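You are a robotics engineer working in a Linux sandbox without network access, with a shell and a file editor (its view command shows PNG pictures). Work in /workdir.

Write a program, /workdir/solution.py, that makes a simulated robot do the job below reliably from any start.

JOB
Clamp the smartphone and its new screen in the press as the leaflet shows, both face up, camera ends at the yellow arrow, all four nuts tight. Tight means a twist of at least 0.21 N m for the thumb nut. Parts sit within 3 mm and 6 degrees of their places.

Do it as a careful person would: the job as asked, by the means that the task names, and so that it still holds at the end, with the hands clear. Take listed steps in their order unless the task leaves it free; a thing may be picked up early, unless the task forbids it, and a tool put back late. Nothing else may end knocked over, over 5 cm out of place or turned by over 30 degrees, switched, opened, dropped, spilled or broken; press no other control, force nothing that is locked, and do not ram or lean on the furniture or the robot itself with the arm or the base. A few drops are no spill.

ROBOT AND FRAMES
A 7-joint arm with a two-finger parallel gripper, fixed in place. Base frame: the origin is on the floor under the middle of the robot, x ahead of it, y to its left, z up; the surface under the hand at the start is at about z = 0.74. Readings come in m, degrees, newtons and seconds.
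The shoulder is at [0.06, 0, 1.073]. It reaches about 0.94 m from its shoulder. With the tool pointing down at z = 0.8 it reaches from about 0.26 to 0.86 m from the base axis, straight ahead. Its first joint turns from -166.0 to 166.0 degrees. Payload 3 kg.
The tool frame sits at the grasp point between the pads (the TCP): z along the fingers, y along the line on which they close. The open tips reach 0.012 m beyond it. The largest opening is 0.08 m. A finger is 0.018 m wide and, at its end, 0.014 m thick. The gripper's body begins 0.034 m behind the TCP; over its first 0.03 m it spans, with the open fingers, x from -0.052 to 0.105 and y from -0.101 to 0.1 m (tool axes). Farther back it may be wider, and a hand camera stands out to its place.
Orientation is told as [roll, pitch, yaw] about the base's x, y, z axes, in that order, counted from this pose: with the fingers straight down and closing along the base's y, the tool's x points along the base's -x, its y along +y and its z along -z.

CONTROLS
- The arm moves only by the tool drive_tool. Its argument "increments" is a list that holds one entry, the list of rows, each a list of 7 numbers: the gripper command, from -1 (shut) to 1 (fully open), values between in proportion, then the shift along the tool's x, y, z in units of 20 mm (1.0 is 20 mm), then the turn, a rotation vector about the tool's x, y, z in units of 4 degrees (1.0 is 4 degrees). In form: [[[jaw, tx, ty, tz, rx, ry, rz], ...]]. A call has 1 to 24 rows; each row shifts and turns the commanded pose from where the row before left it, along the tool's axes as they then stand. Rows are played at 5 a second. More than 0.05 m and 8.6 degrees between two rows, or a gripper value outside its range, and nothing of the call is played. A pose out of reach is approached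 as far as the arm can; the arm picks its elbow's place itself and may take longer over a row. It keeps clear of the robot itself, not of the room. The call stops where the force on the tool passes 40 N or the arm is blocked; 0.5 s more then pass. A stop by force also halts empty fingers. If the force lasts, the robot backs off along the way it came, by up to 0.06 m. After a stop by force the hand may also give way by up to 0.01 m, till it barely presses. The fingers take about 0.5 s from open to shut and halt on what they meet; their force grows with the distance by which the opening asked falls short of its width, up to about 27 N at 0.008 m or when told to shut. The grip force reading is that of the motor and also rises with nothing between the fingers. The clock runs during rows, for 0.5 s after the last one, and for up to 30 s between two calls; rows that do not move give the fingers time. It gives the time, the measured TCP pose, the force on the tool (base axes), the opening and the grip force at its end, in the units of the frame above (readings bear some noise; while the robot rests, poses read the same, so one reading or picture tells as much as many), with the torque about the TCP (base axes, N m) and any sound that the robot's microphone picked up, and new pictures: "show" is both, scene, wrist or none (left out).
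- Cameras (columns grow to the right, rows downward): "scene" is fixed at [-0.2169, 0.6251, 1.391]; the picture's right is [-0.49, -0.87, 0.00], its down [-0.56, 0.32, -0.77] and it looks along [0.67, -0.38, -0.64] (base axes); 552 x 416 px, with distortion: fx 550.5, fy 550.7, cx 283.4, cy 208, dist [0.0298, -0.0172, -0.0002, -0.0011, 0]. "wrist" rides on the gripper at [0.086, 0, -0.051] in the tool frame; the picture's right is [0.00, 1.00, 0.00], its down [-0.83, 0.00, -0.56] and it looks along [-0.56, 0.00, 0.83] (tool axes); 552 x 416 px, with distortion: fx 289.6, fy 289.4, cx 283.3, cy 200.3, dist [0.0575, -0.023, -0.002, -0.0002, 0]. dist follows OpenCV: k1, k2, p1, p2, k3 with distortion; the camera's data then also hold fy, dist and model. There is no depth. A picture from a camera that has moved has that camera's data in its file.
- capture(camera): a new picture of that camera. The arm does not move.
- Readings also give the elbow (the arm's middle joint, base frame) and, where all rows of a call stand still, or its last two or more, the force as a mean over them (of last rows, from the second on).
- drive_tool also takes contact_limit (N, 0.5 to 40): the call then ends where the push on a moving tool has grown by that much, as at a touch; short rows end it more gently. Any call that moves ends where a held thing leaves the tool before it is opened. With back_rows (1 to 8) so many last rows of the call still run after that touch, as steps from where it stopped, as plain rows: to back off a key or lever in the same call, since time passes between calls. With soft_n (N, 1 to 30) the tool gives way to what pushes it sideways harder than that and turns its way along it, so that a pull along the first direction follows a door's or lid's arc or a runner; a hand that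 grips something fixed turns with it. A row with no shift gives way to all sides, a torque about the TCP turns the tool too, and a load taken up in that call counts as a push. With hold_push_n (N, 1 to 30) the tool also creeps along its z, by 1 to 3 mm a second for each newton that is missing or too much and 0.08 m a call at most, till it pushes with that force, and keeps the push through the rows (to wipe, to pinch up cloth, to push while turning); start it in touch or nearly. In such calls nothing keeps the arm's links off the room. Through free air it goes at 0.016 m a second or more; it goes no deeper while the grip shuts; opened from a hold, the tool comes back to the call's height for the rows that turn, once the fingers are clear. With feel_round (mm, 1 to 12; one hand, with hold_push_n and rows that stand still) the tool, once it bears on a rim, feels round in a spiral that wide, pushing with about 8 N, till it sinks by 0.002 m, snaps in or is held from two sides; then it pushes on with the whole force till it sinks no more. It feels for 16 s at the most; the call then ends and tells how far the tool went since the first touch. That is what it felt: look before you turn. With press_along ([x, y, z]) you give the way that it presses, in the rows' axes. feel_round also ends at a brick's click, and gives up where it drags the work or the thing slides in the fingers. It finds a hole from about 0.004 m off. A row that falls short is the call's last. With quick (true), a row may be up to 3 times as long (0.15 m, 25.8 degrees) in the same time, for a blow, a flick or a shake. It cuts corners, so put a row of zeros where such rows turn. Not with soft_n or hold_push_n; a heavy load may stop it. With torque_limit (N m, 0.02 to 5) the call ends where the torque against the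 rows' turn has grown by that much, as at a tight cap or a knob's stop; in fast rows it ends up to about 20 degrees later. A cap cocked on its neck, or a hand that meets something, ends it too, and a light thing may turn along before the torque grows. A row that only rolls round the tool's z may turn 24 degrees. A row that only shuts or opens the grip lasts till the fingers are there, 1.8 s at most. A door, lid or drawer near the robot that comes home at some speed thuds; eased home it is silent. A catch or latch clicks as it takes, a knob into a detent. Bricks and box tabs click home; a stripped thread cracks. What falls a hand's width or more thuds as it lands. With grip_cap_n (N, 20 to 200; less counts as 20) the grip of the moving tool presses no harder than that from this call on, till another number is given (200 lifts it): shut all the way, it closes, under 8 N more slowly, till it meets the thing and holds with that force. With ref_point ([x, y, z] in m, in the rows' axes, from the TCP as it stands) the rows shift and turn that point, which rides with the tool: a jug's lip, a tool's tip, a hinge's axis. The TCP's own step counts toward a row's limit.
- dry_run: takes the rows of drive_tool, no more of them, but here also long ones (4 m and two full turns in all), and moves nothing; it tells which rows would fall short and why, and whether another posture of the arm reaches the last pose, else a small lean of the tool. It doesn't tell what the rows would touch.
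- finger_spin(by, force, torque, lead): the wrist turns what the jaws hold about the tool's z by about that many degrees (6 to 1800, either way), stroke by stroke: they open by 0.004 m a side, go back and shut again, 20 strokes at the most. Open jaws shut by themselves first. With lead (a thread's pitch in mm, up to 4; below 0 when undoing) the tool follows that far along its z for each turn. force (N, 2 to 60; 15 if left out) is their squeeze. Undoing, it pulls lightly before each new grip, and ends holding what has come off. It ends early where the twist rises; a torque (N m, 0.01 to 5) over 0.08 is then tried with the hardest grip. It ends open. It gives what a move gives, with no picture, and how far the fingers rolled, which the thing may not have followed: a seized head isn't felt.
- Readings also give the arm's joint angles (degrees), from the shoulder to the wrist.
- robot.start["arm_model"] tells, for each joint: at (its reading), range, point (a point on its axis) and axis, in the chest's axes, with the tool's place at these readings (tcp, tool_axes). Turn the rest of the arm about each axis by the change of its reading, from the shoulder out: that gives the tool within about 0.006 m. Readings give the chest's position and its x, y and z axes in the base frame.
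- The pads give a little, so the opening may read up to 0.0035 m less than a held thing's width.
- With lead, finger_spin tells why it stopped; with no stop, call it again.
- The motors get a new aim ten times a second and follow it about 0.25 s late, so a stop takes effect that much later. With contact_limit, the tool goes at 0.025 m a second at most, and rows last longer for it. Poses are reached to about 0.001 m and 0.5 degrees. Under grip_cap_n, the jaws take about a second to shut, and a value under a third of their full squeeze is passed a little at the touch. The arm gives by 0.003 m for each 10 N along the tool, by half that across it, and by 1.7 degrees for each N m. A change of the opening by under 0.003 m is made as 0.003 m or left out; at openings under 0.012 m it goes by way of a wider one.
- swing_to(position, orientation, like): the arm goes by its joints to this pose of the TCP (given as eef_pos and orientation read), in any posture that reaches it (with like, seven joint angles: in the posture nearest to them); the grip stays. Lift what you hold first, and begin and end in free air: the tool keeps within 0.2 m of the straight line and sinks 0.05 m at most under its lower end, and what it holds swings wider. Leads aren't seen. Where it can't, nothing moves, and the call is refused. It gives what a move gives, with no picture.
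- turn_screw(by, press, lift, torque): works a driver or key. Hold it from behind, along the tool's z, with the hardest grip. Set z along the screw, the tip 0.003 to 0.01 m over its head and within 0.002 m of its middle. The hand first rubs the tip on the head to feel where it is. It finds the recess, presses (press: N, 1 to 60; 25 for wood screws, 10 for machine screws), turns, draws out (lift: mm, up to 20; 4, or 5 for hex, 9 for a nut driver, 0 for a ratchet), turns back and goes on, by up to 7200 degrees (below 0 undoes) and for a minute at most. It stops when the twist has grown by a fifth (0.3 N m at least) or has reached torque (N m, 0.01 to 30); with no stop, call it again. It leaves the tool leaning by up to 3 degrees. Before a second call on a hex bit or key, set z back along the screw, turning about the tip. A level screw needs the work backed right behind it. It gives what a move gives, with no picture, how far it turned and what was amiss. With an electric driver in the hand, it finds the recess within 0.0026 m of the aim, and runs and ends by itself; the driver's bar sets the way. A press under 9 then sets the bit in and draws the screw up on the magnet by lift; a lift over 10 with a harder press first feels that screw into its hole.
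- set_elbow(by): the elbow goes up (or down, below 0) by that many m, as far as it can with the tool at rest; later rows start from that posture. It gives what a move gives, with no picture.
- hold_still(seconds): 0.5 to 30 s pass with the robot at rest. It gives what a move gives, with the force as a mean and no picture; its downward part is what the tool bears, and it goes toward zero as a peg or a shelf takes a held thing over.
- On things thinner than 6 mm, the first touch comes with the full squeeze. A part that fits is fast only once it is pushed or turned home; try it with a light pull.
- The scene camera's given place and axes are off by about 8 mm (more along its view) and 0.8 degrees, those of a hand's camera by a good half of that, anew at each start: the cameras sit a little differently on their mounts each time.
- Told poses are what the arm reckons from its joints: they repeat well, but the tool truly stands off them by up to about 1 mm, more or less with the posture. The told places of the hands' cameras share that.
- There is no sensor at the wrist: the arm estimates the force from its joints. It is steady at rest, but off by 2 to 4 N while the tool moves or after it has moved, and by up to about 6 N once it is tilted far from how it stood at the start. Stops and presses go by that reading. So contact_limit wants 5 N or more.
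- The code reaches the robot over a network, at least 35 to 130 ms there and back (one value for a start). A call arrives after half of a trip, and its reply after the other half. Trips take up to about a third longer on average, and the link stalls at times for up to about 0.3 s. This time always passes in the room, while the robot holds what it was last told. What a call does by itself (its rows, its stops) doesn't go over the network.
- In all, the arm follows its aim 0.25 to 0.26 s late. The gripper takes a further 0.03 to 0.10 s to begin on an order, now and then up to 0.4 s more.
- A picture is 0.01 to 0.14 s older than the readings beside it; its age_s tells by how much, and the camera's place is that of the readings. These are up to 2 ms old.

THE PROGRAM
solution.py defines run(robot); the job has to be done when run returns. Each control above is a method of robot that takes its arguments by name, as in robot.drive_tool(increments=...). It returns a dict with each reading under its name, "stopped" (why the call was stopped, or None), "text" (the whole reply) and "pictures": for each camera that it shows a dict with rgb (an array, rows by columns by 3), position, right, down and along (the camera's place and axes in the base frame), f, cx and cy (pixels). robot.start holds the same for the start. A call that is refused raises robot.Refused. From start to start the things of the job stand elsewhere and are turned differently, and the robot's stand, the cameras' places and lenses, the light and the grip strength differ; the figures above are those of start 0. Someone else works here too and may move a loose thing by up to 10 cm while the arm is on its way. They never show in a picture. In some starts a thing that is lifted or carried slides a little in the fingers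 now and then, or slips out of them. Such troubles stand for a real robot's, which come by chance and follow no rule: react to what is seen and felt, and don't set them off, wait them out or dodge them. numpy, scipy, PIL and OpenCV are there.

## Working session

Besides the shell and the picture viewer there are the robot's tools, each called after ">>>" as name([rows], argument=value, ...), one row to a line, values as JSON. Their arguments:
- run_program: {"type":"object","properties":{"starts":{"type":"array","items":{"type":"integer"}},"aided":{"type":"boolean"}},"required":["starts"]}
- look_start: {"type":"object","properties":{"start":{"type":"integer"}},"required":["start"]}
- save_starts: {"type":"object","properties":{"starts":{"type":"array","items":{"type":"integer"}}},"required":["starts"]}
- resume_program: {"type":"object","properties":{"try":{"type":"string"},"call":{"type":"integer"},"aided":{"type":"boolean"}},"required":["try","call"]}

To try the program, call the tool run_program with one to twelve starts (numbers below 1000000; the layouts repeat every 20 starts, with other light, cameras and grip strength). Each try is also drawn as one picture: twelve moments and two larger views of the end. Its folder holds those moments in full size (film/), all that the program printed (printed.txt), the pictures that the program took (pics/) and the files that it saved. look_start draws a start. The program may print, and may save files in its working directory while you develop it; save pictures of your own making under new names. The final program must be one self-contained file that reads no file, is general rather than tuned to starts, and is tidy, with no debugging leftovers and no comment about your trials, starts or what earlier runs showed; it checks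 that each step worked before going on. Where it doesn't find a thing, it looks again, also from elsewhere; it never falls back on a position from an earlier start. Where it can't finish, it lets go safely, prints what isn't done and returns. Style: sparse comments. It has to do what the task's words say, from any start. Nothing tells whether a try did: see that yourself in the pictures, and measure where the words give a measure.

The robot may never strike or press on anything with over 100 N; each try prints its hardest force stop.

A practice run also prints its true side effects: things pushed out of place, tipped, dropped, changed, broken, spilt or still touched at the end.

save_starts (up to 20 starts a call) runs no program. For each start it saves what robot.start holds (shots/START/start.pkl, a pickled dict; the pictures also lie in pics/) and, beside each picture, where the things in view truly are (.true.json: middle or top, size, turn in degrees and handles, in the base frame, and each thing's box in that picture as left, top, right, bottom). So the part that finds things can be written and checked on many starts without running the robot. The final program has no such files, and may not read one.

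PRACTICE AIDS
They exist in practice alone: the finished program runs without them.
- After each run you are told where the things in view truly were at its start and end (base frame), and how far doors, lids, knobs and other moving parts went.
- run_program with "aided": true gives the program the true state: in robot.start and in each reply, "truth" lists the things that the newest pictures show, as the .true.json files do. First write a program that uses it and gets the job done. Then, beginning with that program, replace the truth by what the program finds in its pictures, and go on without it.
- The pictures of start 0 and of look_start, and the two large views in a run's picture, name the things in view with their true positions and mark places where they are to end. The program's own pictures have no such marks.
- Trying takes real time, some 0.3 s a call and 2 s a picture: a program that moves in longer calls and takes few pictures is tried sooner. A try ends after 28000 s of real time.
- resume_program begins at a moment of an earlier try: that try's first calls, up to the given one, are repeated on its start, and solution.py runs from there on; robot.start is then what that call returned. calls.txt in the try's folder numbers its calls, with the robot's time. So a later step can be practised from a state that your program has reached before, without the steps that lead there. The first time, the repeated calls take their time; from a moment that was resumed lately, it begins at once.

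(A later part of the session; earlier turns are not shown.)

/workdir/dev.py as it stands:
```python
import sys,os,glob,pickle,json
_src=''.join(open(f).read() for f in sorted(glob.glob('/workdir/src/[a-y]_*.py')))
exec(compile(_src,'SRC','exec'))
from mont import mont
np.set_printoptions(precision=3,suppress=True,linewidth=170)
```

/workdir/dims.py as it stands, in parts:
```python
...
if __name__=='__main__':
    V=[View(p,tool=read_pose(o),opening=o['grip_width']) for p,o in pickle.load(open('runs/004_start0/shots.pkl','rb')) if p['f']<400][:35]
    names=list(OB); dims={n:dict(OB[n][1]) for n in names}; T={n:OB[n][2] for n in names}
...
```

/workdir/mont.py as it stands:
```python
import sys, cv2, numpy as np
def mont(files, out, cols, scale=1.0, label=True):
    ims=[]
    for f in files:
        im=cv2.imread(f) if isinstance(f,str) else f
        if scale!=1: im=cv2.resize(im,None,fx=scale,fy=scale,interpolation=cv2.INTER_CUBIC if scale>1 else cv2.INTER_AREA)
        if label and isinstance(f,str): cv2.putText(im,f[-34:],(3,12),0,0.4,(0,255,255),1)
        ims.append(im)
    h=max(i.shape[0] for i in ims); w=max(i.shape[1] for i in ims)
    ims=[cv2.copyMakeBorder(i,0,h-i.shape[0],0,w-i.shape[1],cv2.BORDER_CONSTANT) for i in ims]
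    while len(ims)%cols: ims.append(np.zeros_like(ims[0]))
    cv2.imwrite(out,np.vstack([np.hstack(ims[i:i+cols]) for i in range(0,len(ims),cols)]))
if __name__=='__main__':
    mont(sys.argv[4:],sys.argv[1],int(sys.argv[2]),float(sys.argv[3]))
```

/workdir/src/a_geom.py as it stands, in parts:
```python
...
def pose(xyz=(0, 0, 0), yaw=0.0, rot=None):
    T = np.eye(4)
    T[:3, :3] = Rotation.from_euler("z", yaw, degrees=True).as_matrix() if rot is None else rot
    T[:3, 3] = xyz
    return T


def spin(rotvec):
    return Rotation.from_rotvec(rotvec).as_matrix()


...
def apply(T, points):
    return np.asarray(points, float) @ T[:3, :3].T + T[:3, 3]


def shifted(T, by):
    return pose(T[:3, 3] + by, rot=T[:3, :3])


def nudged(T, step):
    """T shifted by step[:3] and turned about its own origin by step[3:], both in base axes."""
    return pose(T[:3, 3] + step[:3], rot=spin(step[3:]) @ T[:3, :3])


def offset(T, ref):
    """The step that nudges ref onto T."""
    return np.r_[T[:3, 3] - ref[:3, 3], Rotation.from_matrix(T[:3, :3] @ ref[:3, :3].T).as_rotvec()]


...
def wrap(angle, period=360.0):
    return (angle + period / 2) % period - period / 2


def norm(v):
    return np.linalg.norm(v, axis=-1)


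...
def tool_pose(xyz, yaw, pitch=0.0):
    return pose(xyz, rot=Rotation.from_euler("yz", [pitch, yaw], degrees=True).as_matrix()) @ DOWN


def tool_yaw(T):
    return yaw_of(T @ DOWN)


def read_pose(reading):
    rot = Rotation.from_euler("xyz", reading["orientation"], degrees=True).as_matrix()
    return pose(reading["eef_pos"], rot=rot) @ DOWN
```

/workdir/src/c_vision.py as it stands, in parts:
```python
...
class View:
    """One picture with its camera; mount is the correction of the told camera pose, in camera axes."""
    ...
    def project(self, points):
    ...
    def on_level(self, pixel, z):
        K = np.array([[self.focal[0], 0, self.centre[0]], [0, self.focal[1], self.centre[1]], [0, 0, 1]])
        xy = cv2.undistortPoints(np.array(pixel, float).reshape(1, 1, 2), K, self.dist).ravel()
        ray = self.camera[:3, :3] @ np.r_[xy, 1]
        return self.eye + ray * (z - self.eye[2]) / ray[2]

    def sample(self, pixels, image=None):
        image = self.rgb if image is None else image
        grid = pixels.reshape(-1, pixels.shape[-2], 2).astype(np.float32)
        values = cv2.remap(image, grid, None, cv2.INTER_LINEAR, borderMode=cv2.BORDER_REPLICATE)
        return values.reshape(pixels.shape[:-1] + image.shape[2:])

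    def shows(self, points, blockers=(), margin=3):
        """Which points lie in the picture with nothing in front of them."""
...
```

```bash
cd /workdir; head -c 2200 runs/005_start0/printed.txt
```

```text
err [0.1 0.1 0.2] [0.0, 0.0, 45.1]
zero [[0.0, 0.0, 0.0, 0.1, 0.0, 0.0], [-0.1, -0.1, 0.0, 0.0, 0.0, 0.0], [0.1, 0.1, -0.0, 0.0, 0.0, 0.0]]
x 0.3 [0.0, 0.0, 0.0, 0.0, 0.0, 0.0]; x 0.3 [0.0, 0.0, 0.0, 0.0, 0.0, 0.0]; x 0.3 [0.4, -0.1, 0.2, -0.0, -0.1, 0.0]; x -0.5 [-0.1, 0.2, 0.1, 0.0, 0.1, -0.0]; x -0.5 [-0.8, 0.3, -0.3, 0.0, 0.0, 0.0]; x 1 [1.1, -0.4, 0.1, 0.0, 0.0, 0.0]; x -1 [-1.0, 0.3, 0.1, 0.0, 0.0, 0.0]; 
y 0.3 [-0.0, 0.0, 0.1, 0.0, 0.0, 0.0]; y 0.3 [0.0, -0.0, -0.1, 0.0, 0.0, 0.0]; y -0.5 [-0.1, -0.1, 0.0, 0.0, 0.0, 0.0]; y 1 [0.3, 1.0, -0.0, 0.0, 0.0, 0.0]; 
rz 0.3 [-0.1, 0.1, -0.1, -0.0, 0.0, 0.5]; rz -0.3 [0.1, -0.1, 0.0, 0.0, 0.0, 0.0]; 
z 5 [-0.1, 0.3, 4.9, 0.0, 0.0, 0.0]; z 5 [0.4, -0.2, 5.2, -0.1, 0.0, 0.0]; z -10 [-0.4, 0.1, -10.1, 0.1, -0.0, -0.0]; lim [0.1, 0.1, 10.3, -0.1, 0.0, 0.0] [0.3, 0.4, 0.6]
None [0.5293 0.3614 0.8598] ['stopped', 'text', 'taken', 'truth', 'pictures']
None [0.5293 0.3614 0.8598] 
err [-0.6 -0.5  0.4] [-0.1, 0.0, 45.1]
zero [[-0.2, -0.2, -0.1, -0.1, -0.0, -0.0], [0.0, 0.0, -0.1, 0.0, 0.0, 0.0], [0.0, 0.0, 0.1, 0.0, 0.0, 0.0]]
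x 0.3 [0.0, 0.0, 0.0, 0.0, 0.0, 0.0]; x 0.3 [0.0, 0.0, 0.0, 0.0, 0.0, 0.0]; x 0.3 [0.8, 0.2, 0.1, 0.0, 0.0, 0.0]; x -0.5 [-0.9, -0.1, -0.1, 0.0, 0.0, 0.0]; x -0.5 [0.0, 0.0, -0.1, 0.0, 0.0, 0.0]; x 1 [0.9, -0.2, 0.0, 0.0, 0.0, 0.0]; x -1 [-0.6, 0.2, 0.1, 0.0, 0.0, 0.0]; 
y 0.3 [0.0, 0.0, -0.1, 0.0, 0.0, 0.0]; y 0.3 [0.0, 0.0, 0.0, 0.0, 0.0, 0.0]; y -0.5 [0.0, 0.0, 0.0, 0.0, 0.0, 0.0]; y 1 [0.2, 1.1, 0.0, 0.1, 0.0, 0.0]; 
rz 0.3 [0.0, -0.1, 0.0, -0.1, -0.0, -0.0]; rz -0.3 [0.0, 0.0, 0.0, 0.0, 0.0, 0.0]; 
z 5 [-0.8, 0.1, 5.1, 0.0, 0.0, 0.0]; z 5 [0.1, -0.1, 5.0, 0.0, 0.0, 0.0]; z -10 [0.1, 0.1, -9.8, 0.1, 0.0, 0.0]; lim [0.1, 0.1, 10.3, -0.1, -0.0, -0.0] [-0.4, -0.9, 1.8]
None [0.399  0.3006 0.81  ] 
None [0.399  0.3006 0.81  ] 
0 0.1 [52.0, 7.0, -14.0, 138.0, 3.0, 35.0, 35.0]
-60 -60.2 [55.0, 7.0, -17.0, 139.0, 4.0, 34.0, 95.0]
-80 -79.7 [56.0, 7.0, -18.0, 139.0, 4.0, 34.0, 115.0]
-95 -95.2 [99.0, 14.0, -60.0, 138.0, 20.0, 36.0, 118.0]
-110 -110.1 [114.0, 28.0, -74.0, 136.0, 41.0, 44.0, 119.0]
-60 -59.6 [109.0, 21.0, -70.0, 137.0, 32.0, 40.0, 74.0]
0 0.0 [98.0, 14.0, -59.0, 138.0, 20.0, 36.0, 24.0]
90
```

```bash
cd /workdir; cat > t1.py <<'E'
from dev import *
for i in range(20):
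    s=pickle.load(open(f'shots/{i}/start.pkl','rb')); v=View(s['pictures']['scene'])
    T={t['name']:t for t in json.load(open(f'shots/{i}/pics/000_scene.true.json'))['things']}
    a=np.array(T['red silicone pad']['centre']); b=np.array(T['green foam pad']['centre'])
    yaw=-90 if i==9 else -45
    F=pose((a+b)/2*[1,1,0],yaw)@pose([0,-.075,0])
    print(i,apply(inv(F),v.on_level(v.centre,.74))[:2],F[:2,3],end=' | ' if i%2==0 else '\n')
def ortho(v,F,z,x0,x1,y0,y1,res):
    X,Y=np.meshgrid(np.arange(x0,x1,res),np.arange(y1,y0,-res)); P=apply(F,np.stack([X,Y,0*X+z],-1))
    im=v.sample(v.project(P)); im[~v.shows(P)]=0; im=im[...,::-1].astype(np.uint8).copy()
    for x in np.arange(np.ceil(x0*10)/10,x1,.1): cv2.putText(im,f'{x:.1f}',(int((x-x0)/res),12),0,.4,(0,255,255)); cv2.line(im,(int((x-x0)/res),0),(int((x-x0)/res),20),(0,255,255))
    for y in np.arange(np.ceil(y0*10)/10,y1,.1): cv2.putText(im,f'{y:.1f}',(0,int((y1-y)/res)),0,.4,(0,255,255)); cv2.line(im,(0,int((y1-y)/res)),(20,int((y1-y)/res)),(0,255,255))
    return im
S=[View(p) for p,o in pickle.load(open('runs/004_start0/shots.pkl','rb')) if p['f']<400]
F=pose([.5169,.3554,0],-45)
s=pickle.load(open(f'shots/0/start.pkl','rb'))
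mont([ortho(View(s['pictures']['wrist']),F,.74,-.6,.6,-.4,.4,.0016),ortho(S[17],F,0,-.2,1,-.8,0,.0016),ortho(S[23],F,.74,-.6,.6,-.4,.4,.0016),ortho(View(s['pictures']['scene']),F,.74,-.6,.6,-.4,.4,.0016)],'v/a.png',2)
E
python3 t1.py
```

```text
0 [ 0.031 -0.121] [0.521 0.352] | 1 [ 0.043 -0.091] [0.467 0.457]
2 [-0.094 -0.023] [0.449 0.403] | 3 [-0.01  -0.087] [0.367 0.42 ]
4 [ 0.112 -0.061] [0.512 0.541] | 5 [ 0.086 -0.031] [0.438 0.407]
6 [ 0.006 -0.117] [0.553 0.45 ] | 7 [ 0.083 -0.099] [0.441 0.414]
8 [-0.02  -0.077] [0.482 0.383] | 9 [ 0.063 -0.079] [ 0.719 -0.111]
10 [ 0.013 -0.1  ] [0.526 0.396] | 11 [0.082 0.016] [0.482 0.381]
12 [-0.038 -0.108] [0.561 0.379] | 13 [-0.051 -0.062] [0.534 0.344]
14 [ 0.048 -0.113] [0.469 0.438] | 15 [ 0.076 -0.083] [0.536 0.377]
16 [ 0.052 -0.073] [0.552 0.438] | 17 [ 0.078 -0.072] [0.541 0.402]
18 [ 0.09  -0.144] [0.629 0.453] | 19 [ 0.049 -0.024] [0.551 0.51 ]
```

View /workdir/v/a.png

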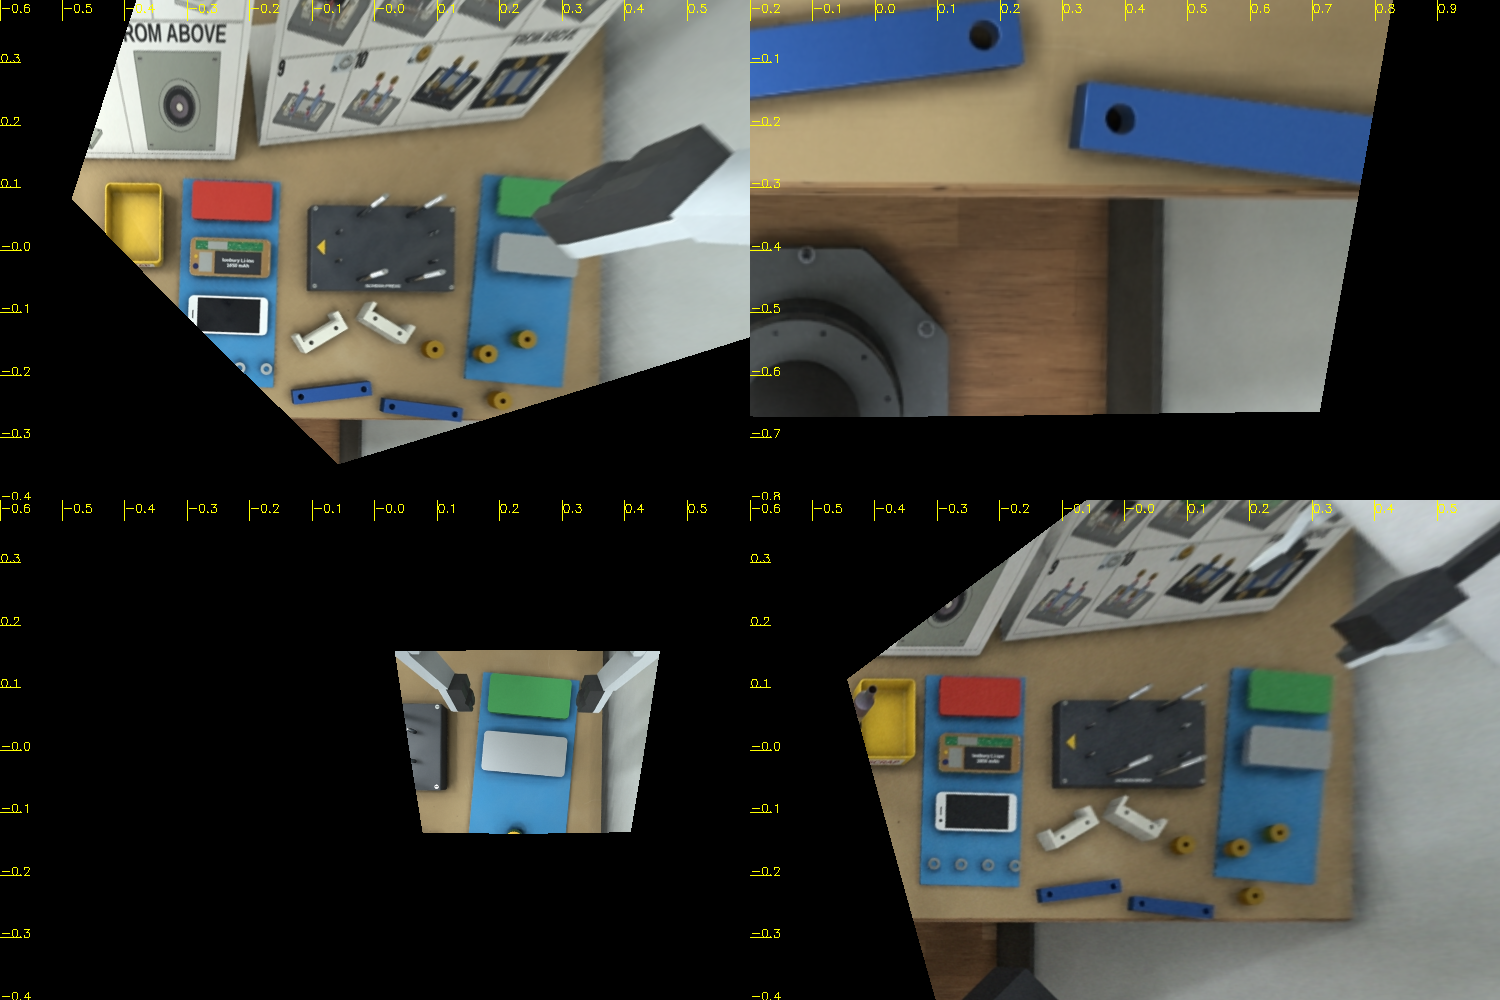

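```bash
cd /workdir; cat > src/e_arm.py <<'E'

# ---------------------------------------------------------------- moving

class Arm:
    """Moves the tool between absolute poses and keeps track of the commanded one."""

    def __init__(self, robot):
        self.robot = robot
        self.mount = np.eye(4)
        self.note(robot.start)
        self.aim = self.pose.copy()
        self.jaw = 1.0
        self.shoulder = np.array(robot.start["chest position"]) + robot.start["arm_model"]["point"][0]
        self.told_mount = inv(self.pose) @ View(robot.start["pictures"]["wrist"]).told

    def note(self, reply):
        self.reply = reply
        self.pose = read_pose(reply)
        self.opening = reply["grip_width"]
        self.force = np.array(reply["wrist_force"])
        self.stopped = reply["stopped"]

    def bearing(self, point):
        return np.degrees(np.arctan2(point[1] - self.shoulder[1], point[0] - self.shoulder[0]))

    def twist(self, T):
        """The wrist's turn from the middle of its range, were the tool at T."""
        return wrap(tool_yaw(T) - self.bearing(T[:3, 3]) - 45)

    def play(self, poses, **options):
        """Sends poses as rows; returns False if a call was stopped."""
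        for k in range(0, len(poses), 24):
            rows = []
            for T in poses[k:k + 24]:
                step = offset(inv(self.aim) @ T, np.eye(4))
                rows.append([self.jaw, *(step[:3] / 0.02).tolist(), *(np.degrees(step[3:]) / 4).tolist()])
                self.aim = T
            self.note(self.robot.drive_tool(increments=[rows], **options))
            error = offset(self.pose, self.aim)
            if self.stopped or norm(error[:3]) > 0.006 or norm(error[3:]) > 0.06:
                self.aim = self.pose.copy()
                return False
        return True

    def path(self, start, goal, step=0.04, turn=7.5):
        """Rows that ease from start to goal, turning the wrist the way its range allows."""
        swing = wrap(tool_yaw(goal) - tool_yaw(start))
        if abs(swing) > 20:
            swing = self.twist(goal) - self.twist(start) + wrap(self.bearing(goal[:3, 3]) - self.bearing(start[:3, 3]))
        move = offset(pose(rot=spin(-UP * np.radians(swing))) @ goal, start)
        move[:3] = goal[:3, 3] - start[:3, 3]
        n = int(np.ceil(max(norm(move[:3]) / step, np.hypot(swing, np.degrees(norm(move[3:]))) / turn, 1e-6)))
        speeds = np.ones(1) if n == 1 else np.r_[0.5, np.ones(n - 1), 0.5]
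        return [pose(start[:3, 3] + t * move[:3], rot=spin(UP * np.radians(swing) * t) @ spin(t * move[3:]) @ start[:3, :3])
                for t in np.cumsum(speeds) / speeds.sum()]

    def go(self, *goals, step=0.04, **options):
        poses = [self.aim]
        for goal in goals:
            poses += self.path(poses[-1], goal, step)
        return self.play(poses[1:], **options)

    def settle(self, goal, within=0.25 * MM, degrees=0.25):
        """Works off what the joints' friction leaves of the way to a nearby goal."""
        for _ in range(6):
            error = offset(goal, self.pose)
            if norm(error[:2]) < within and abs(error[2]) < 2 * within and np.degrees(norm(error[3:])) < degrees:
                break
            if not self.play([nudged(self.aim, 0.8 * error)]):
                break

    def open_to(self, width, rows=2, **options):
        self.jaw = float(np.clip(width / 0.04 - 1, -1, 1))
        return self.play([self.aim] * rows, **options)

    def look(self):
        picture = self.robot.capture(camera="wrist")["pictures"]["wrist"]
        return View(picture, self.mount, self.pose, self.opening)

    def viewpoint(self, target, yaw, slant, distance):
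        """The tool pose from which the camera sees target from that far, slant degrees off the vertical."""
        along = self.told_mount[:3, 2]
        T = tool_pose((0, 0, 0), yaw, np.degrees(np.arctan2(-along[0], along[2])) - slant)
        camera = T @ self.told_mount
        return shifted(T, target - distance * camera[:3, 2] - camera[:3, 3])

E
cat > build.sh <<'E'
#!/bin/bash
# build.sh [extra files]: concatenates the sources
cd /workdir; cat src/[a-y]_*.py "$@" > solution.py; python3 -m py_compile solution.py
E
chmod +x build.sh
cat > rec.py <<'E'

import pickle as _pk
class Rec:
    def __init__(s, robot):
        s.r=robot; s.start=robot.start; s.Refused=robot.Refused; s.log=[('start',{},robot.start)]
    def __getattr__(s,name):
        f=getattr(s.r,name)
        def call(**k):
            o=f(**k); s.log.append((name,k,o)); return o
        return call
    def save(s): _pk.dump(s.log,open('log.pkl','wb'))
E
cat > x_survey.py <<'E'
def run(robot):
    robot=Rec(robot); a=Arm(robot)
    v=View(robot.start['pictures']['scene']); aim=v.on_level(v.centre,.74)
    T={t['name']:t for t in robot.start['truth']}
    r=np.array(T['red silicone pad']['centre']); g=np.array(T['green foam pad']['centre'])
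    yaw=np.degrees(np.arctan2(*(g-r)[1::-1])); F=pose((r+g)/2*[1,1,0]+[0,0,.74],yaw)@pose([0,-.075,0])
    a.go(a.viewpoint(aim,a.bearing(aim),0,.5)); a.look()
    for x in (-.3,.17):
        a.go(a.viewpoint(apply(F,[x,-.05,0]),yaw+90,0,.36)); a.look()
    for dy,sl,d in ((0,5,.32),(0,45,.2),(-70,30,.2),(90,10,.22),(90,45,.24)):
        a.go(a.viewpoint(apply(F,[0,0,.02]),yaw+90+dy,sl,d)); a.look()
        print(np.round(offset(a.pose,a.aim)*1000,1),a.stopped)
    robot.save()
E
./build.sh rec.py x_survey.py
```

```text
(no output)
```

>>> run_program(starts=[22,24,27,29,32,35], aided=true)

```text
start 22: the program ran to its end; ended at 22 s after 16 calls; force stops 0; side effects: none; picture: runs/006_start22/film.png
truly, at the start (base frame, m): end fence middle [0.095, 0.623, 0.75], turned -60.0 degrees; end fence middle [0.345, 0.349, 0.75], turned 75.0 degrees; red silicone pad middle [0.341, 0.649, 0.753], turned -46.0 degrees; open smartphone middle [0.277, 0.587, 0.754], turned -46.0 degrees; new screen middle [0.213, 0.525, 0.752], turned -46.0 degrees; green foam pad middle [0.664, 0.265, 0.753], turned -46.0 degrees; pressure block middle [0.6, 0.204, 0.755], turned -46.0 degrees; clamp bar middle [0.305, 0.269, 0.745], turned 67.0 degrees; clamp bar middle [0.562, 0.426, 0.745], turned -141.0 degrees; washer middle [0.111, 0.513, 0.752], turned -46.0 degrees; washer middle [0.14, 0.482, 0.752], turned -46.0 degrees; washer middle [0.169, 0.452, 0.752], turned -46.0 degrees; washer middle [0.198, 0.422, 0.752], turned -46.0 degrees; thumb nut middle [0.476, 0.267, 0.747], turned -31.0 degrees; thumb nut middle [0.479, 0.128, 0.751], turned -68.0 degrees; thumb nut middle [0.395, 0.226, 0.747], turned 148.0 degrees
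truly, at the end (base frame, m): end fence middle [0.095, 0.623, 0.75], turned -60.0 degrees; end fence middle [0.345, 0.349, 0.75], turned 75.0 degrees; red silicone pad middle [0.341, 0.649, 0.753], turned -46.0 degrees; open smartphone middle [0.277, 0.587, 0.754], turned -46.0 degrees; new screen middle [0.213, 0.525, 0.752], turned -46.0 degrees; green foam pad middle [0.664, 0.265, 0.753], turned -46.0 degrees; pressure block middle [0.6, 0.204, 0.755], turned -46.0 degrees; clamp bar middle [0.305, 0.269, 0.745], turned 67.0 degrees; clamp bar middle [0.562, 0.426, 0.745], turned -141.0 degrees; washer middle [0.111, 0.513, 0.752], turned -46.0 degrees; washer middle [0.14, 0.482, 0.752], turned -46.0 degrees; washer middle [0.169, 0.452, 0.752], turned -46.0 degrees; washer middle [0.198, 0.422, 0.752], turned -46.0 degrees; thumb nut middle [0.476, 0.267, 0.747], turned -31.0 degrees; thumb nut middle [0.479, 0.128, 0.751], turned -68.0 degrees; thumb nut middle [0.395, 0.226, 0.747], turned 148.0 degrees
[-0.2  0.  -0.   1.5  2.9  0.6] None
[-0.5 -0.6 -0.3 -3.2  1.2  3.7] None
[ 0.4 -0.2 -1.  -2.6 -1.1  0.7] None
[ 0.  -0.2 -0.5 -2.3 -1.9  0.5] None
[ 0.6  0.1 -0.7 -1.6  5.4  3.3] None

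start 24: the program ran to its end; ended at 20 s after 16 calls; force stops 0; side effects: none; picture: runs/006_start24/film.png
truly, at the start (base frame, m): end fence middle [0.326, 0.458, 0.75], turned -131.0 degrees; end fence middle [0.528, 0.427, 0.75], turned 47.0 degrees; red silicone pad middle [0.373, 0.764, 0.753], turned -43.0 degrees; open smartphone middle [0.313, 0.698, 0.754], turned -43.0 degrees; new screen middle [0.252, 0.633, 0.752], turned -43.0 degrees; green foam pad middle [0.757, 0.425, 0.753], turned -46.0 degrees; pressure block middle [0.694, 0.363, 0.755], turned -46.0 degrees; clamp bar middle [0.41, 0.361, 0.745], turned 52.0 degrees; clamp bar middle [0.431, 0.437, 0.745], turned 54.0 degrees; washer middle [0.15, 0.615, 0.752], turned -43.0 degrees; washer middle [0.181, 0.587, 0.752], turned -43.0 degrees; washer middle [0.212, 0.558, 0.752], turned -43.0 degrees; washer middle [0.243, 0.53, 0.752], turned -43.0 degrees; thumb nut middle [0.606, 0.325, 0.751], turned -46.0 degrees; thumb nut middle [0.62, 0.214, 0.751], turned 68.0 degrees; thumb nut middle [0.511, 0.367, 0.747], turned 125.0 degrees
truly, at the end (base frame, m): end fence middle [0.326, 0.458, 0.75], turned -131.0 degrees; end fence middle [0.528, 0.427, 0.75], turned 47.0 degrees; red silicone pad middle [0.373, 0.764, 0.753], turned -43.0 degrees; open smartphone middle [0.313, 0.698, 0.754], turned -43.0 degrees; new screen middle [0.252, 0.633, 0.752], turned -43.0 degrees; green foam pad middle [0.757, 0.425, 0.753], turned -46.0 degrees; pressure block middle [0.694, 0.363, 0.755], turned -46.0 degrees; clamp bar middle [0.41, 0.361, 0.745], turned 52.0 degrees; clamp bar middle [0.431, 0.437, 0.745], turned 54.0 degrees; washer middle [0.15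, 0.615, 0.752], turned -43.0 degrees; washer middle [0.181, 0.587, 0.752], turned -43.0 degrees; washer middle [0.212, 0.558, 0.752], turned -43.0 degrees; washer middle [0.243, 0.53, 0.752], turned -43.0 degrees; thumb nut middle [0.606, 0.325, 0.751], turned -46.0 degrees; thumb nut middle [0.62, 0.214, 0.751], turned 68.0 degrees; thumb nut middle [0.511, 0.367, 0.747], turned 125.0 degrees
[0. 0. 0. 0. 0. 0.] None
[ 0.6 -1.6  1.1 -3.6 -3.7 -2. ] None
[ 0.7 -0.9 -0.1 -5.1 -3.4 -2.6] None
[-0.  -0.8 -0.3 -3.6 -1.7  6.9] None
[ 0.1 -0.2 -0.2 -6.3  0.6 -0.1] None

start 27: the program ran to its end; ended at 22 s after 16 calls; force stops 0; side effects: none; picture: runs/006_start27/film.png
truly, at the start (base frame, m): end fence middle [0.289, 0.286, 0.75], turned -150.0 degrees; end fence middle [0.364, 0.223, 0.75], turned -40.0 degrees; red silicone pad middle [0.329, 0.628, 0.753], turned -44.0 degrees; open smartphone middle [0.267, 0.564, 0.754], turned -44.0 degrees; new screen middle [0.205, 0.501, 0.752], turned -44.0 degrees; green foam pad middle [0.66, 0.306, 0.753], turned -45.0 degrees; pressure block middle [0.597, 0.243, 0.755], turned -45.0 degrees; clamp bar middle [0.426, 0.322, 0.745], turned 37.0 degrees; clamp bar middle [0.334, 0.346, 0.745], turned 46.0 degrees; washer middle [0.102, 0.486, 0.752], turned -44.0 degrees; washer middle [0.132, 0.457, 0.752], turned -44.0 degrees; washer middle [0.162, 0.427, 0.752], turned -44.0 degrees; washer middle [0.192, 0.398, 0.752], turned -44.0 degrees; thumb nut middle [0.481, 0.237, 0.751], turned -125.0 degrees; thumb nut middle [0.516, 0.125, 0.751], turned -33.0 degrees; thumb nut middle [0.469, 0.103, 0.751], turned -55.0 degrees
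truly, at the end (base frame, m): end fence middle [0.289, 0.286, 0.75], turned -150.0 degrees; end fence middle [0.364, 0.223, 0.75], turned -40.0 degrees; red silicone pad middle [0.329, 0.628, 0.753], turned -44.0 degrees; open smartphone middle [0.267, 0.564, 0.754], turned -44.0 degrees; new screen middle [0.205, 0.501, 0.752], turned -44.0 degrees; green foam pad middle [0.66, 0.306, 0.753], turned -45.0 degrees; pressure block middle [0.597, 0.243, 0.755], turned -45.0 degrees; clamp bar middle [0.426, 0.322, 0.745], turned 37.0 degrees; clamp bar middle [0.334, 0.346, 0.745], turned 46.0 degrees; washer middle [0.102, 0.486, 0.752], turned -44.0 degrees; washer middle [0.132, 0.457, 0.752], turned -44.0 degrees; washer middle [0.162, 0.427, 0.752], turned -44.0 degrees; washer middle [0.192, 0.398, 0.752], turned -44.0 degrees; thumb nut middle [0.481, 0.237, 0.751], turned -125.0 degrees; thumb nut middle [0.516, 0.125, 0.751], turned -33.0 degrees; thumb nut middle [0.469, 0.103, 0.751], turned -55.0 degrees
[ 0.4 -0.9 -0.4 -6.7  0.1  1. ] None
[ 0.3 -0.8 -0.5  0.3 -2.7 -0.2] None
[ 1.  -0.8 -0.4 -3.9 -4.4 -3.2] None
[-0.2 -0.6 -0.2 -2.2 -2.2  1.9] None
[ 0.3 -1.1  0.2 -2.2  0.2  0.5] None

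start 29: the program ran to its end; ended at 22 s after 16 calls; force stops 0; side effects: none; picture: runs/006_start29/film.png
truly, at the start (base frame, m): end fence middle [0.587, -0.004, 0.75], turned 82.0 degrees; end fence middle [0.557, -0.195, 0.75], turned -67.0 degrees; red silicone pad middle [0.805, 0.128, 0.753], turned -90.0 degrees; open smartphone middle [0.716, 0.128, 0.754], turned -90.0 degrees; new screen middle [0.627, 0.128, 0.752], turned -90.0 degrees; green foam pad middle [0.783, -0.35, 0.753], turned -90.0 degrees; pressure block middle [0.694, -0.35, 0.755], turned -90.0 degrees; clamp bar middle [0.479, 0.004, 0.745], turned 4.0 degrees; clamp bar middle [0.542, -0.09, 0.745], turned 91.0 degrees; washer middle [0.545, 0.192, 0.752], turned -90.0 degrees; washer middle [0.545, 0.15, 0.752], turned -90.0 degrees; washer middle [0.545, 0.108, 0.752], turned -90.0 degrees; washer middle [0.545, 0.066, 0.752], turned -90.0 degrees; thumb nut middle [0.588, -0.333, 0.751], turned 73.0 degrees; thumb nut middle [0.605, -0.384, 0.751], turned -90.0 degrees; thumb nut middle [0.487, -0.305, 0.75], turned 133.0 degrees
truly, at the end (base frame, m): end fence middle [0.587, -0.004, 0.75], turned 82.0 degrees; end fence middle [0.557, -0.195, 0.75], turned -67.0 degrees; red silicone pad middle [0.805, 0.128, 0.753], turned -90.0 degrees; open smartphone middle [0.716, 0.128, 0.754], turned -90.0 degrees; new screen middle [0.627, 0.128, 0.752], turned -90.0 degrees; green foam pad middle [0.783, -0.35, 0.753], turned -90.0 degrees; pressure block middle [0.694, -0.35, 0.755], turned -90.0 degrees; clamp bar middle [0.479, 0.004, 0.745], turned 4.0 degrees; clamp bar middle [0.542, -0.09, 0.745], turned 91.0 degrees; washer middle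 [0.545, 0.192, 0.752], turned -90.0 degrees; washer middle [0.545, 0.15, 0.752], turned -90.0 degrees; washer middle [0.545, 0.108, 0.752], turned -90.0 degrees; washer middle [0.545, 0.066, 0.752], turned -90.0 degrees; thumb nut middle [0.588, -0.333, 0.751], turned 73.0 degrees; thumb nut middle [0.605, -0.384, 0.751], turned -90.0 degrees; thumb nut middle [0.487, -0.305, 0.75], turned 133.0 degrees
[0. 0. 0. 0. 0. 0.] None
[ 0.8 -0.6  0.1 -0.  -0.5 -1.1] None
[ 0.6 -0.7 -0.4  0.  -1.8 -1.3] None
[ 0.5 -0.2 -0.2 -1.2  0.1  2.4] None
[ 0.6  0.1  0.1 -3.2 -5.   1.4] None

start 32: the program ran to its end; ended at 23 s after 16 calls; force stops 0; side effects: none; picture: runs/006_start32/film.png
truly, at the start (base frame, m): end fence middle [0.366, 0.345, 0.75], turned -62.0 degrees; end fence middle [0.511, 0.157, 0.75], turned -47.0 degrees; red silicone pad middle [0.441, 0.62, 0.753], turned -42.0 degrees; open smartphone middle [0.381, 0.555, 0.754], turned -42.0 degrees; new screen middle [0.321, 0.489, 0.752], turned -42.0 degrees; green foam pad middle [0.787, 0.245, 0.753], turned -46.0 degrees; pressure block middle [0.723, 0.184, 0.755], turned -46.0 degrees; clamp bar middle [0.404, 0.2, 0.745], turned 47.0 degrees; clamp bar middle [0.441, 0.266, 0.745], turned 46.0 degrees; washer middle [0.219, 0.471, 0.752], turned -42.0 degrees; washer middle [0.25, 0.442, 0.752], turned -42.0 degrees; washer middle [0.281, 0.414, 0.752], turned -42.0 degrees; washer middle [0.312, 0.386, 0.752], turned -42.0 degrees; thumb nut middle [0.581, 0.238, 0.747], turned 173.0 degrees; thumb nut middle [0.649, 0.105, 0.751], turned 23.0 degrees; thumb nut middle [0.541, 0.076, 0.75], turned -68.0 degrees
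truly, at the end (base frame, m): end fence middle [0.366, 0.345, 0.75], turned -62.0 degrees; end fence middle [0.511, 0.157, 0.75], turned -47.0 degrees; red silicone pad middle [0.441, 0.62, 0.753], turned -42.0 degrees; open smartphone middle [0.381, 0.555, 0.754], turned -42.0 degrees; new screen middle [0.321, 0.489, 0.752], turned -42.0 degrees; green foam pad middle [0.787, 0.245, 0.753], turned -46.0 degrees; pressure block middle [0.723, 0.184, 0.755], turned -46.0 degrees; clamp bar middle [0.404, 0.2, 0.745], turned 47.0 degrees; clamp bar middle [0.441, 0.266, 0.745], turned 46.0 degrees; washer middle [0.219, 0.471, 0.752], turned -42.0 degrees; washer middle [0.25, 0.442, 0.752], turned -42.0 degrees; washer middle [0.281, 0.414, 0.752], turned -42.0 degrees; washer middle [0.312, 0.386, 0.752], turned -42.0 degrees; thumb nut middle [0.581, 0.238, 0.747], turned 173.0 degrees; thumb nut middle [0.649, 0.105, 0.751], turned 23.0 degrees; thumb nut middle [0.541, 0.076, 0.75], turned -68.0 degrees
[ 0.1 -0.7  0.5 -0.2  0.2  0.1] None
[ 0.  -1.2  0.5  2.3  0.1  0.4] None
[-0.2 -1.4 -0.1  1.7  3.3 -1.7] None
[ 0.9 -0.7  0.5 -3.4  3.3 -0.4] None
[ 0.  -1.4 -0.5  0.1  4.7 -1. ] None

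start 35: the program ran to its end; ended at 22 s after 16 calls; force stops 0; side effects: none; picture: runs/006_start35/film.png
truly, at the start (base frame, m): end fence middle [0.17, 0.566, 0.75], turned 128.0 degrees; end fence middle [0.383, 0.258, 0.75], turned 35.0 degrees; red silicone pad middle [0.417, 0.574, 0.753], turned -46.0 degrees; open smartphone middle [0.353, 0.512, 0.754], turned -46.0 degrees; new screen middle [0.289, 0.451, 0.752], turned -46.0 degrees; green foam pad middle [0.762, 0.286, 0.753], turned -42.0 degrees; pressure block middle [0.702, 0.22, 0.755], turned -42.0 degrees; clamp bar middle [0.658, 0.429, 0.745], turned -129.0 degrees; clamp bar middle [0.481, 0.199, 0.745], turned 112.0 degrees; washer middle [0.186, 0.439, 0.752], turned -46.0 degrees; washer middle [0.215, 0.409, 0.752], turned -46.0 degrees; washer middle [0.245, 0.379, 0.752], turned -46.0 degrees; washer middle [0.274, 0.348, 0.752], turned -46.0 degrees; thumb nut middle [0.633, 0.153, 0.751], turned 59.0 degrees; thumb nut middle [0.757, 0.101, 0.747], turned -45.0 degrees; thumb nut middle [0.639, 0.043, 0.751], turned 117.0 degrees
truly, at the end (base frame, m): end fence middle [0.17, 0.566, 0.75], turned 128.0 degrees; end fence middle [0.383, 0.258, 0.75], turned 35.0 degrees; red silicone pad middle [0.417, 0.574, 0.753], turned -46.0 degrees; open smartphone middle [0.353, 0.512, 0.754], turned -46.0 degrees; new screen middle [0.289, 0.451, 0.752], turned -46.0 degrees; green foam pad middle [0.762, 0.286, 0.753], turned -42.0 degrees; pressure block middle [0.702, 0.22, 0.755], turned -42.0 degrees; clamp bar middle [0.658, 0.429, 0.745], turned -129.0 degrees; clamp bar middle [0.481, 0.199, 0.745], turned 112.0 degrees; washer middle [0.186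, 0.439, 0.752], turned -46.0 degrees; washer middle [0.215, 0.409, 0.752], turned -46.0 degrees; washer middle [0.245, 0.379, 0.752], turned -46.0 degrees; washer middle [0.274, 0.348, 0.752], turned -46.0 degrees; thumb nut middle [0.757, 0.101, 0.747], turned -45.0 degrees; thumb nut middle [0.639, 0.043, 0.751], turned 117.0 degrees; thumb nut middle [0.686, 0.073, 0.749], turned 80.0 degrees
[-0.3 -0.3  0.4 -1.8 -0.5 -3.4] None
[ 0.8 -0.3  0.8 -1.7 -3.1  0.3] None
[ 0.1 -0.1 -0.1 -3.5  0.5  1.2] None
[-0.3 -0.  -0.4  3.  -3.9 -2.1] None
[ 0.1 -0.7 -0.3 -2.   0.3 -2.2] None
```

```bash
cd /workdir; cat >> dev.py <<'E'
def load(run):
    """views with truth from a recorded log"""
    out=[]; last=None
    for name,k,o in pickle.load(open(f'/workdir/runs/{run}/log.pkl','rb')):
        if 'eef_pos' in o: last=o
        if name=='capture' and k['camera']=='wrist':
            v=View(o['pictures']['wrist'],tool=read_pose(last),opening=last['grip_width']); v.truth=o.get('truth'); out.append(v)
    return out
def bgr(v,s=1):
    im=np.clip(v.rgb[...,::-1],0,255).astype(np.uint8)
    return cv2.resize(im,None,fx=s,fy=s,interpolation=cv2.INTER_CUBIC) if s!=1 else im.copy()
E
python3 - <<'E'
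from dev import *
mont([bgr(v) for s in (22,24,27,29,32,35) for v in load(f'006_start{s}')[1:3]],'v/a.png',4,0.9)
E
```

```text
(no output)
```

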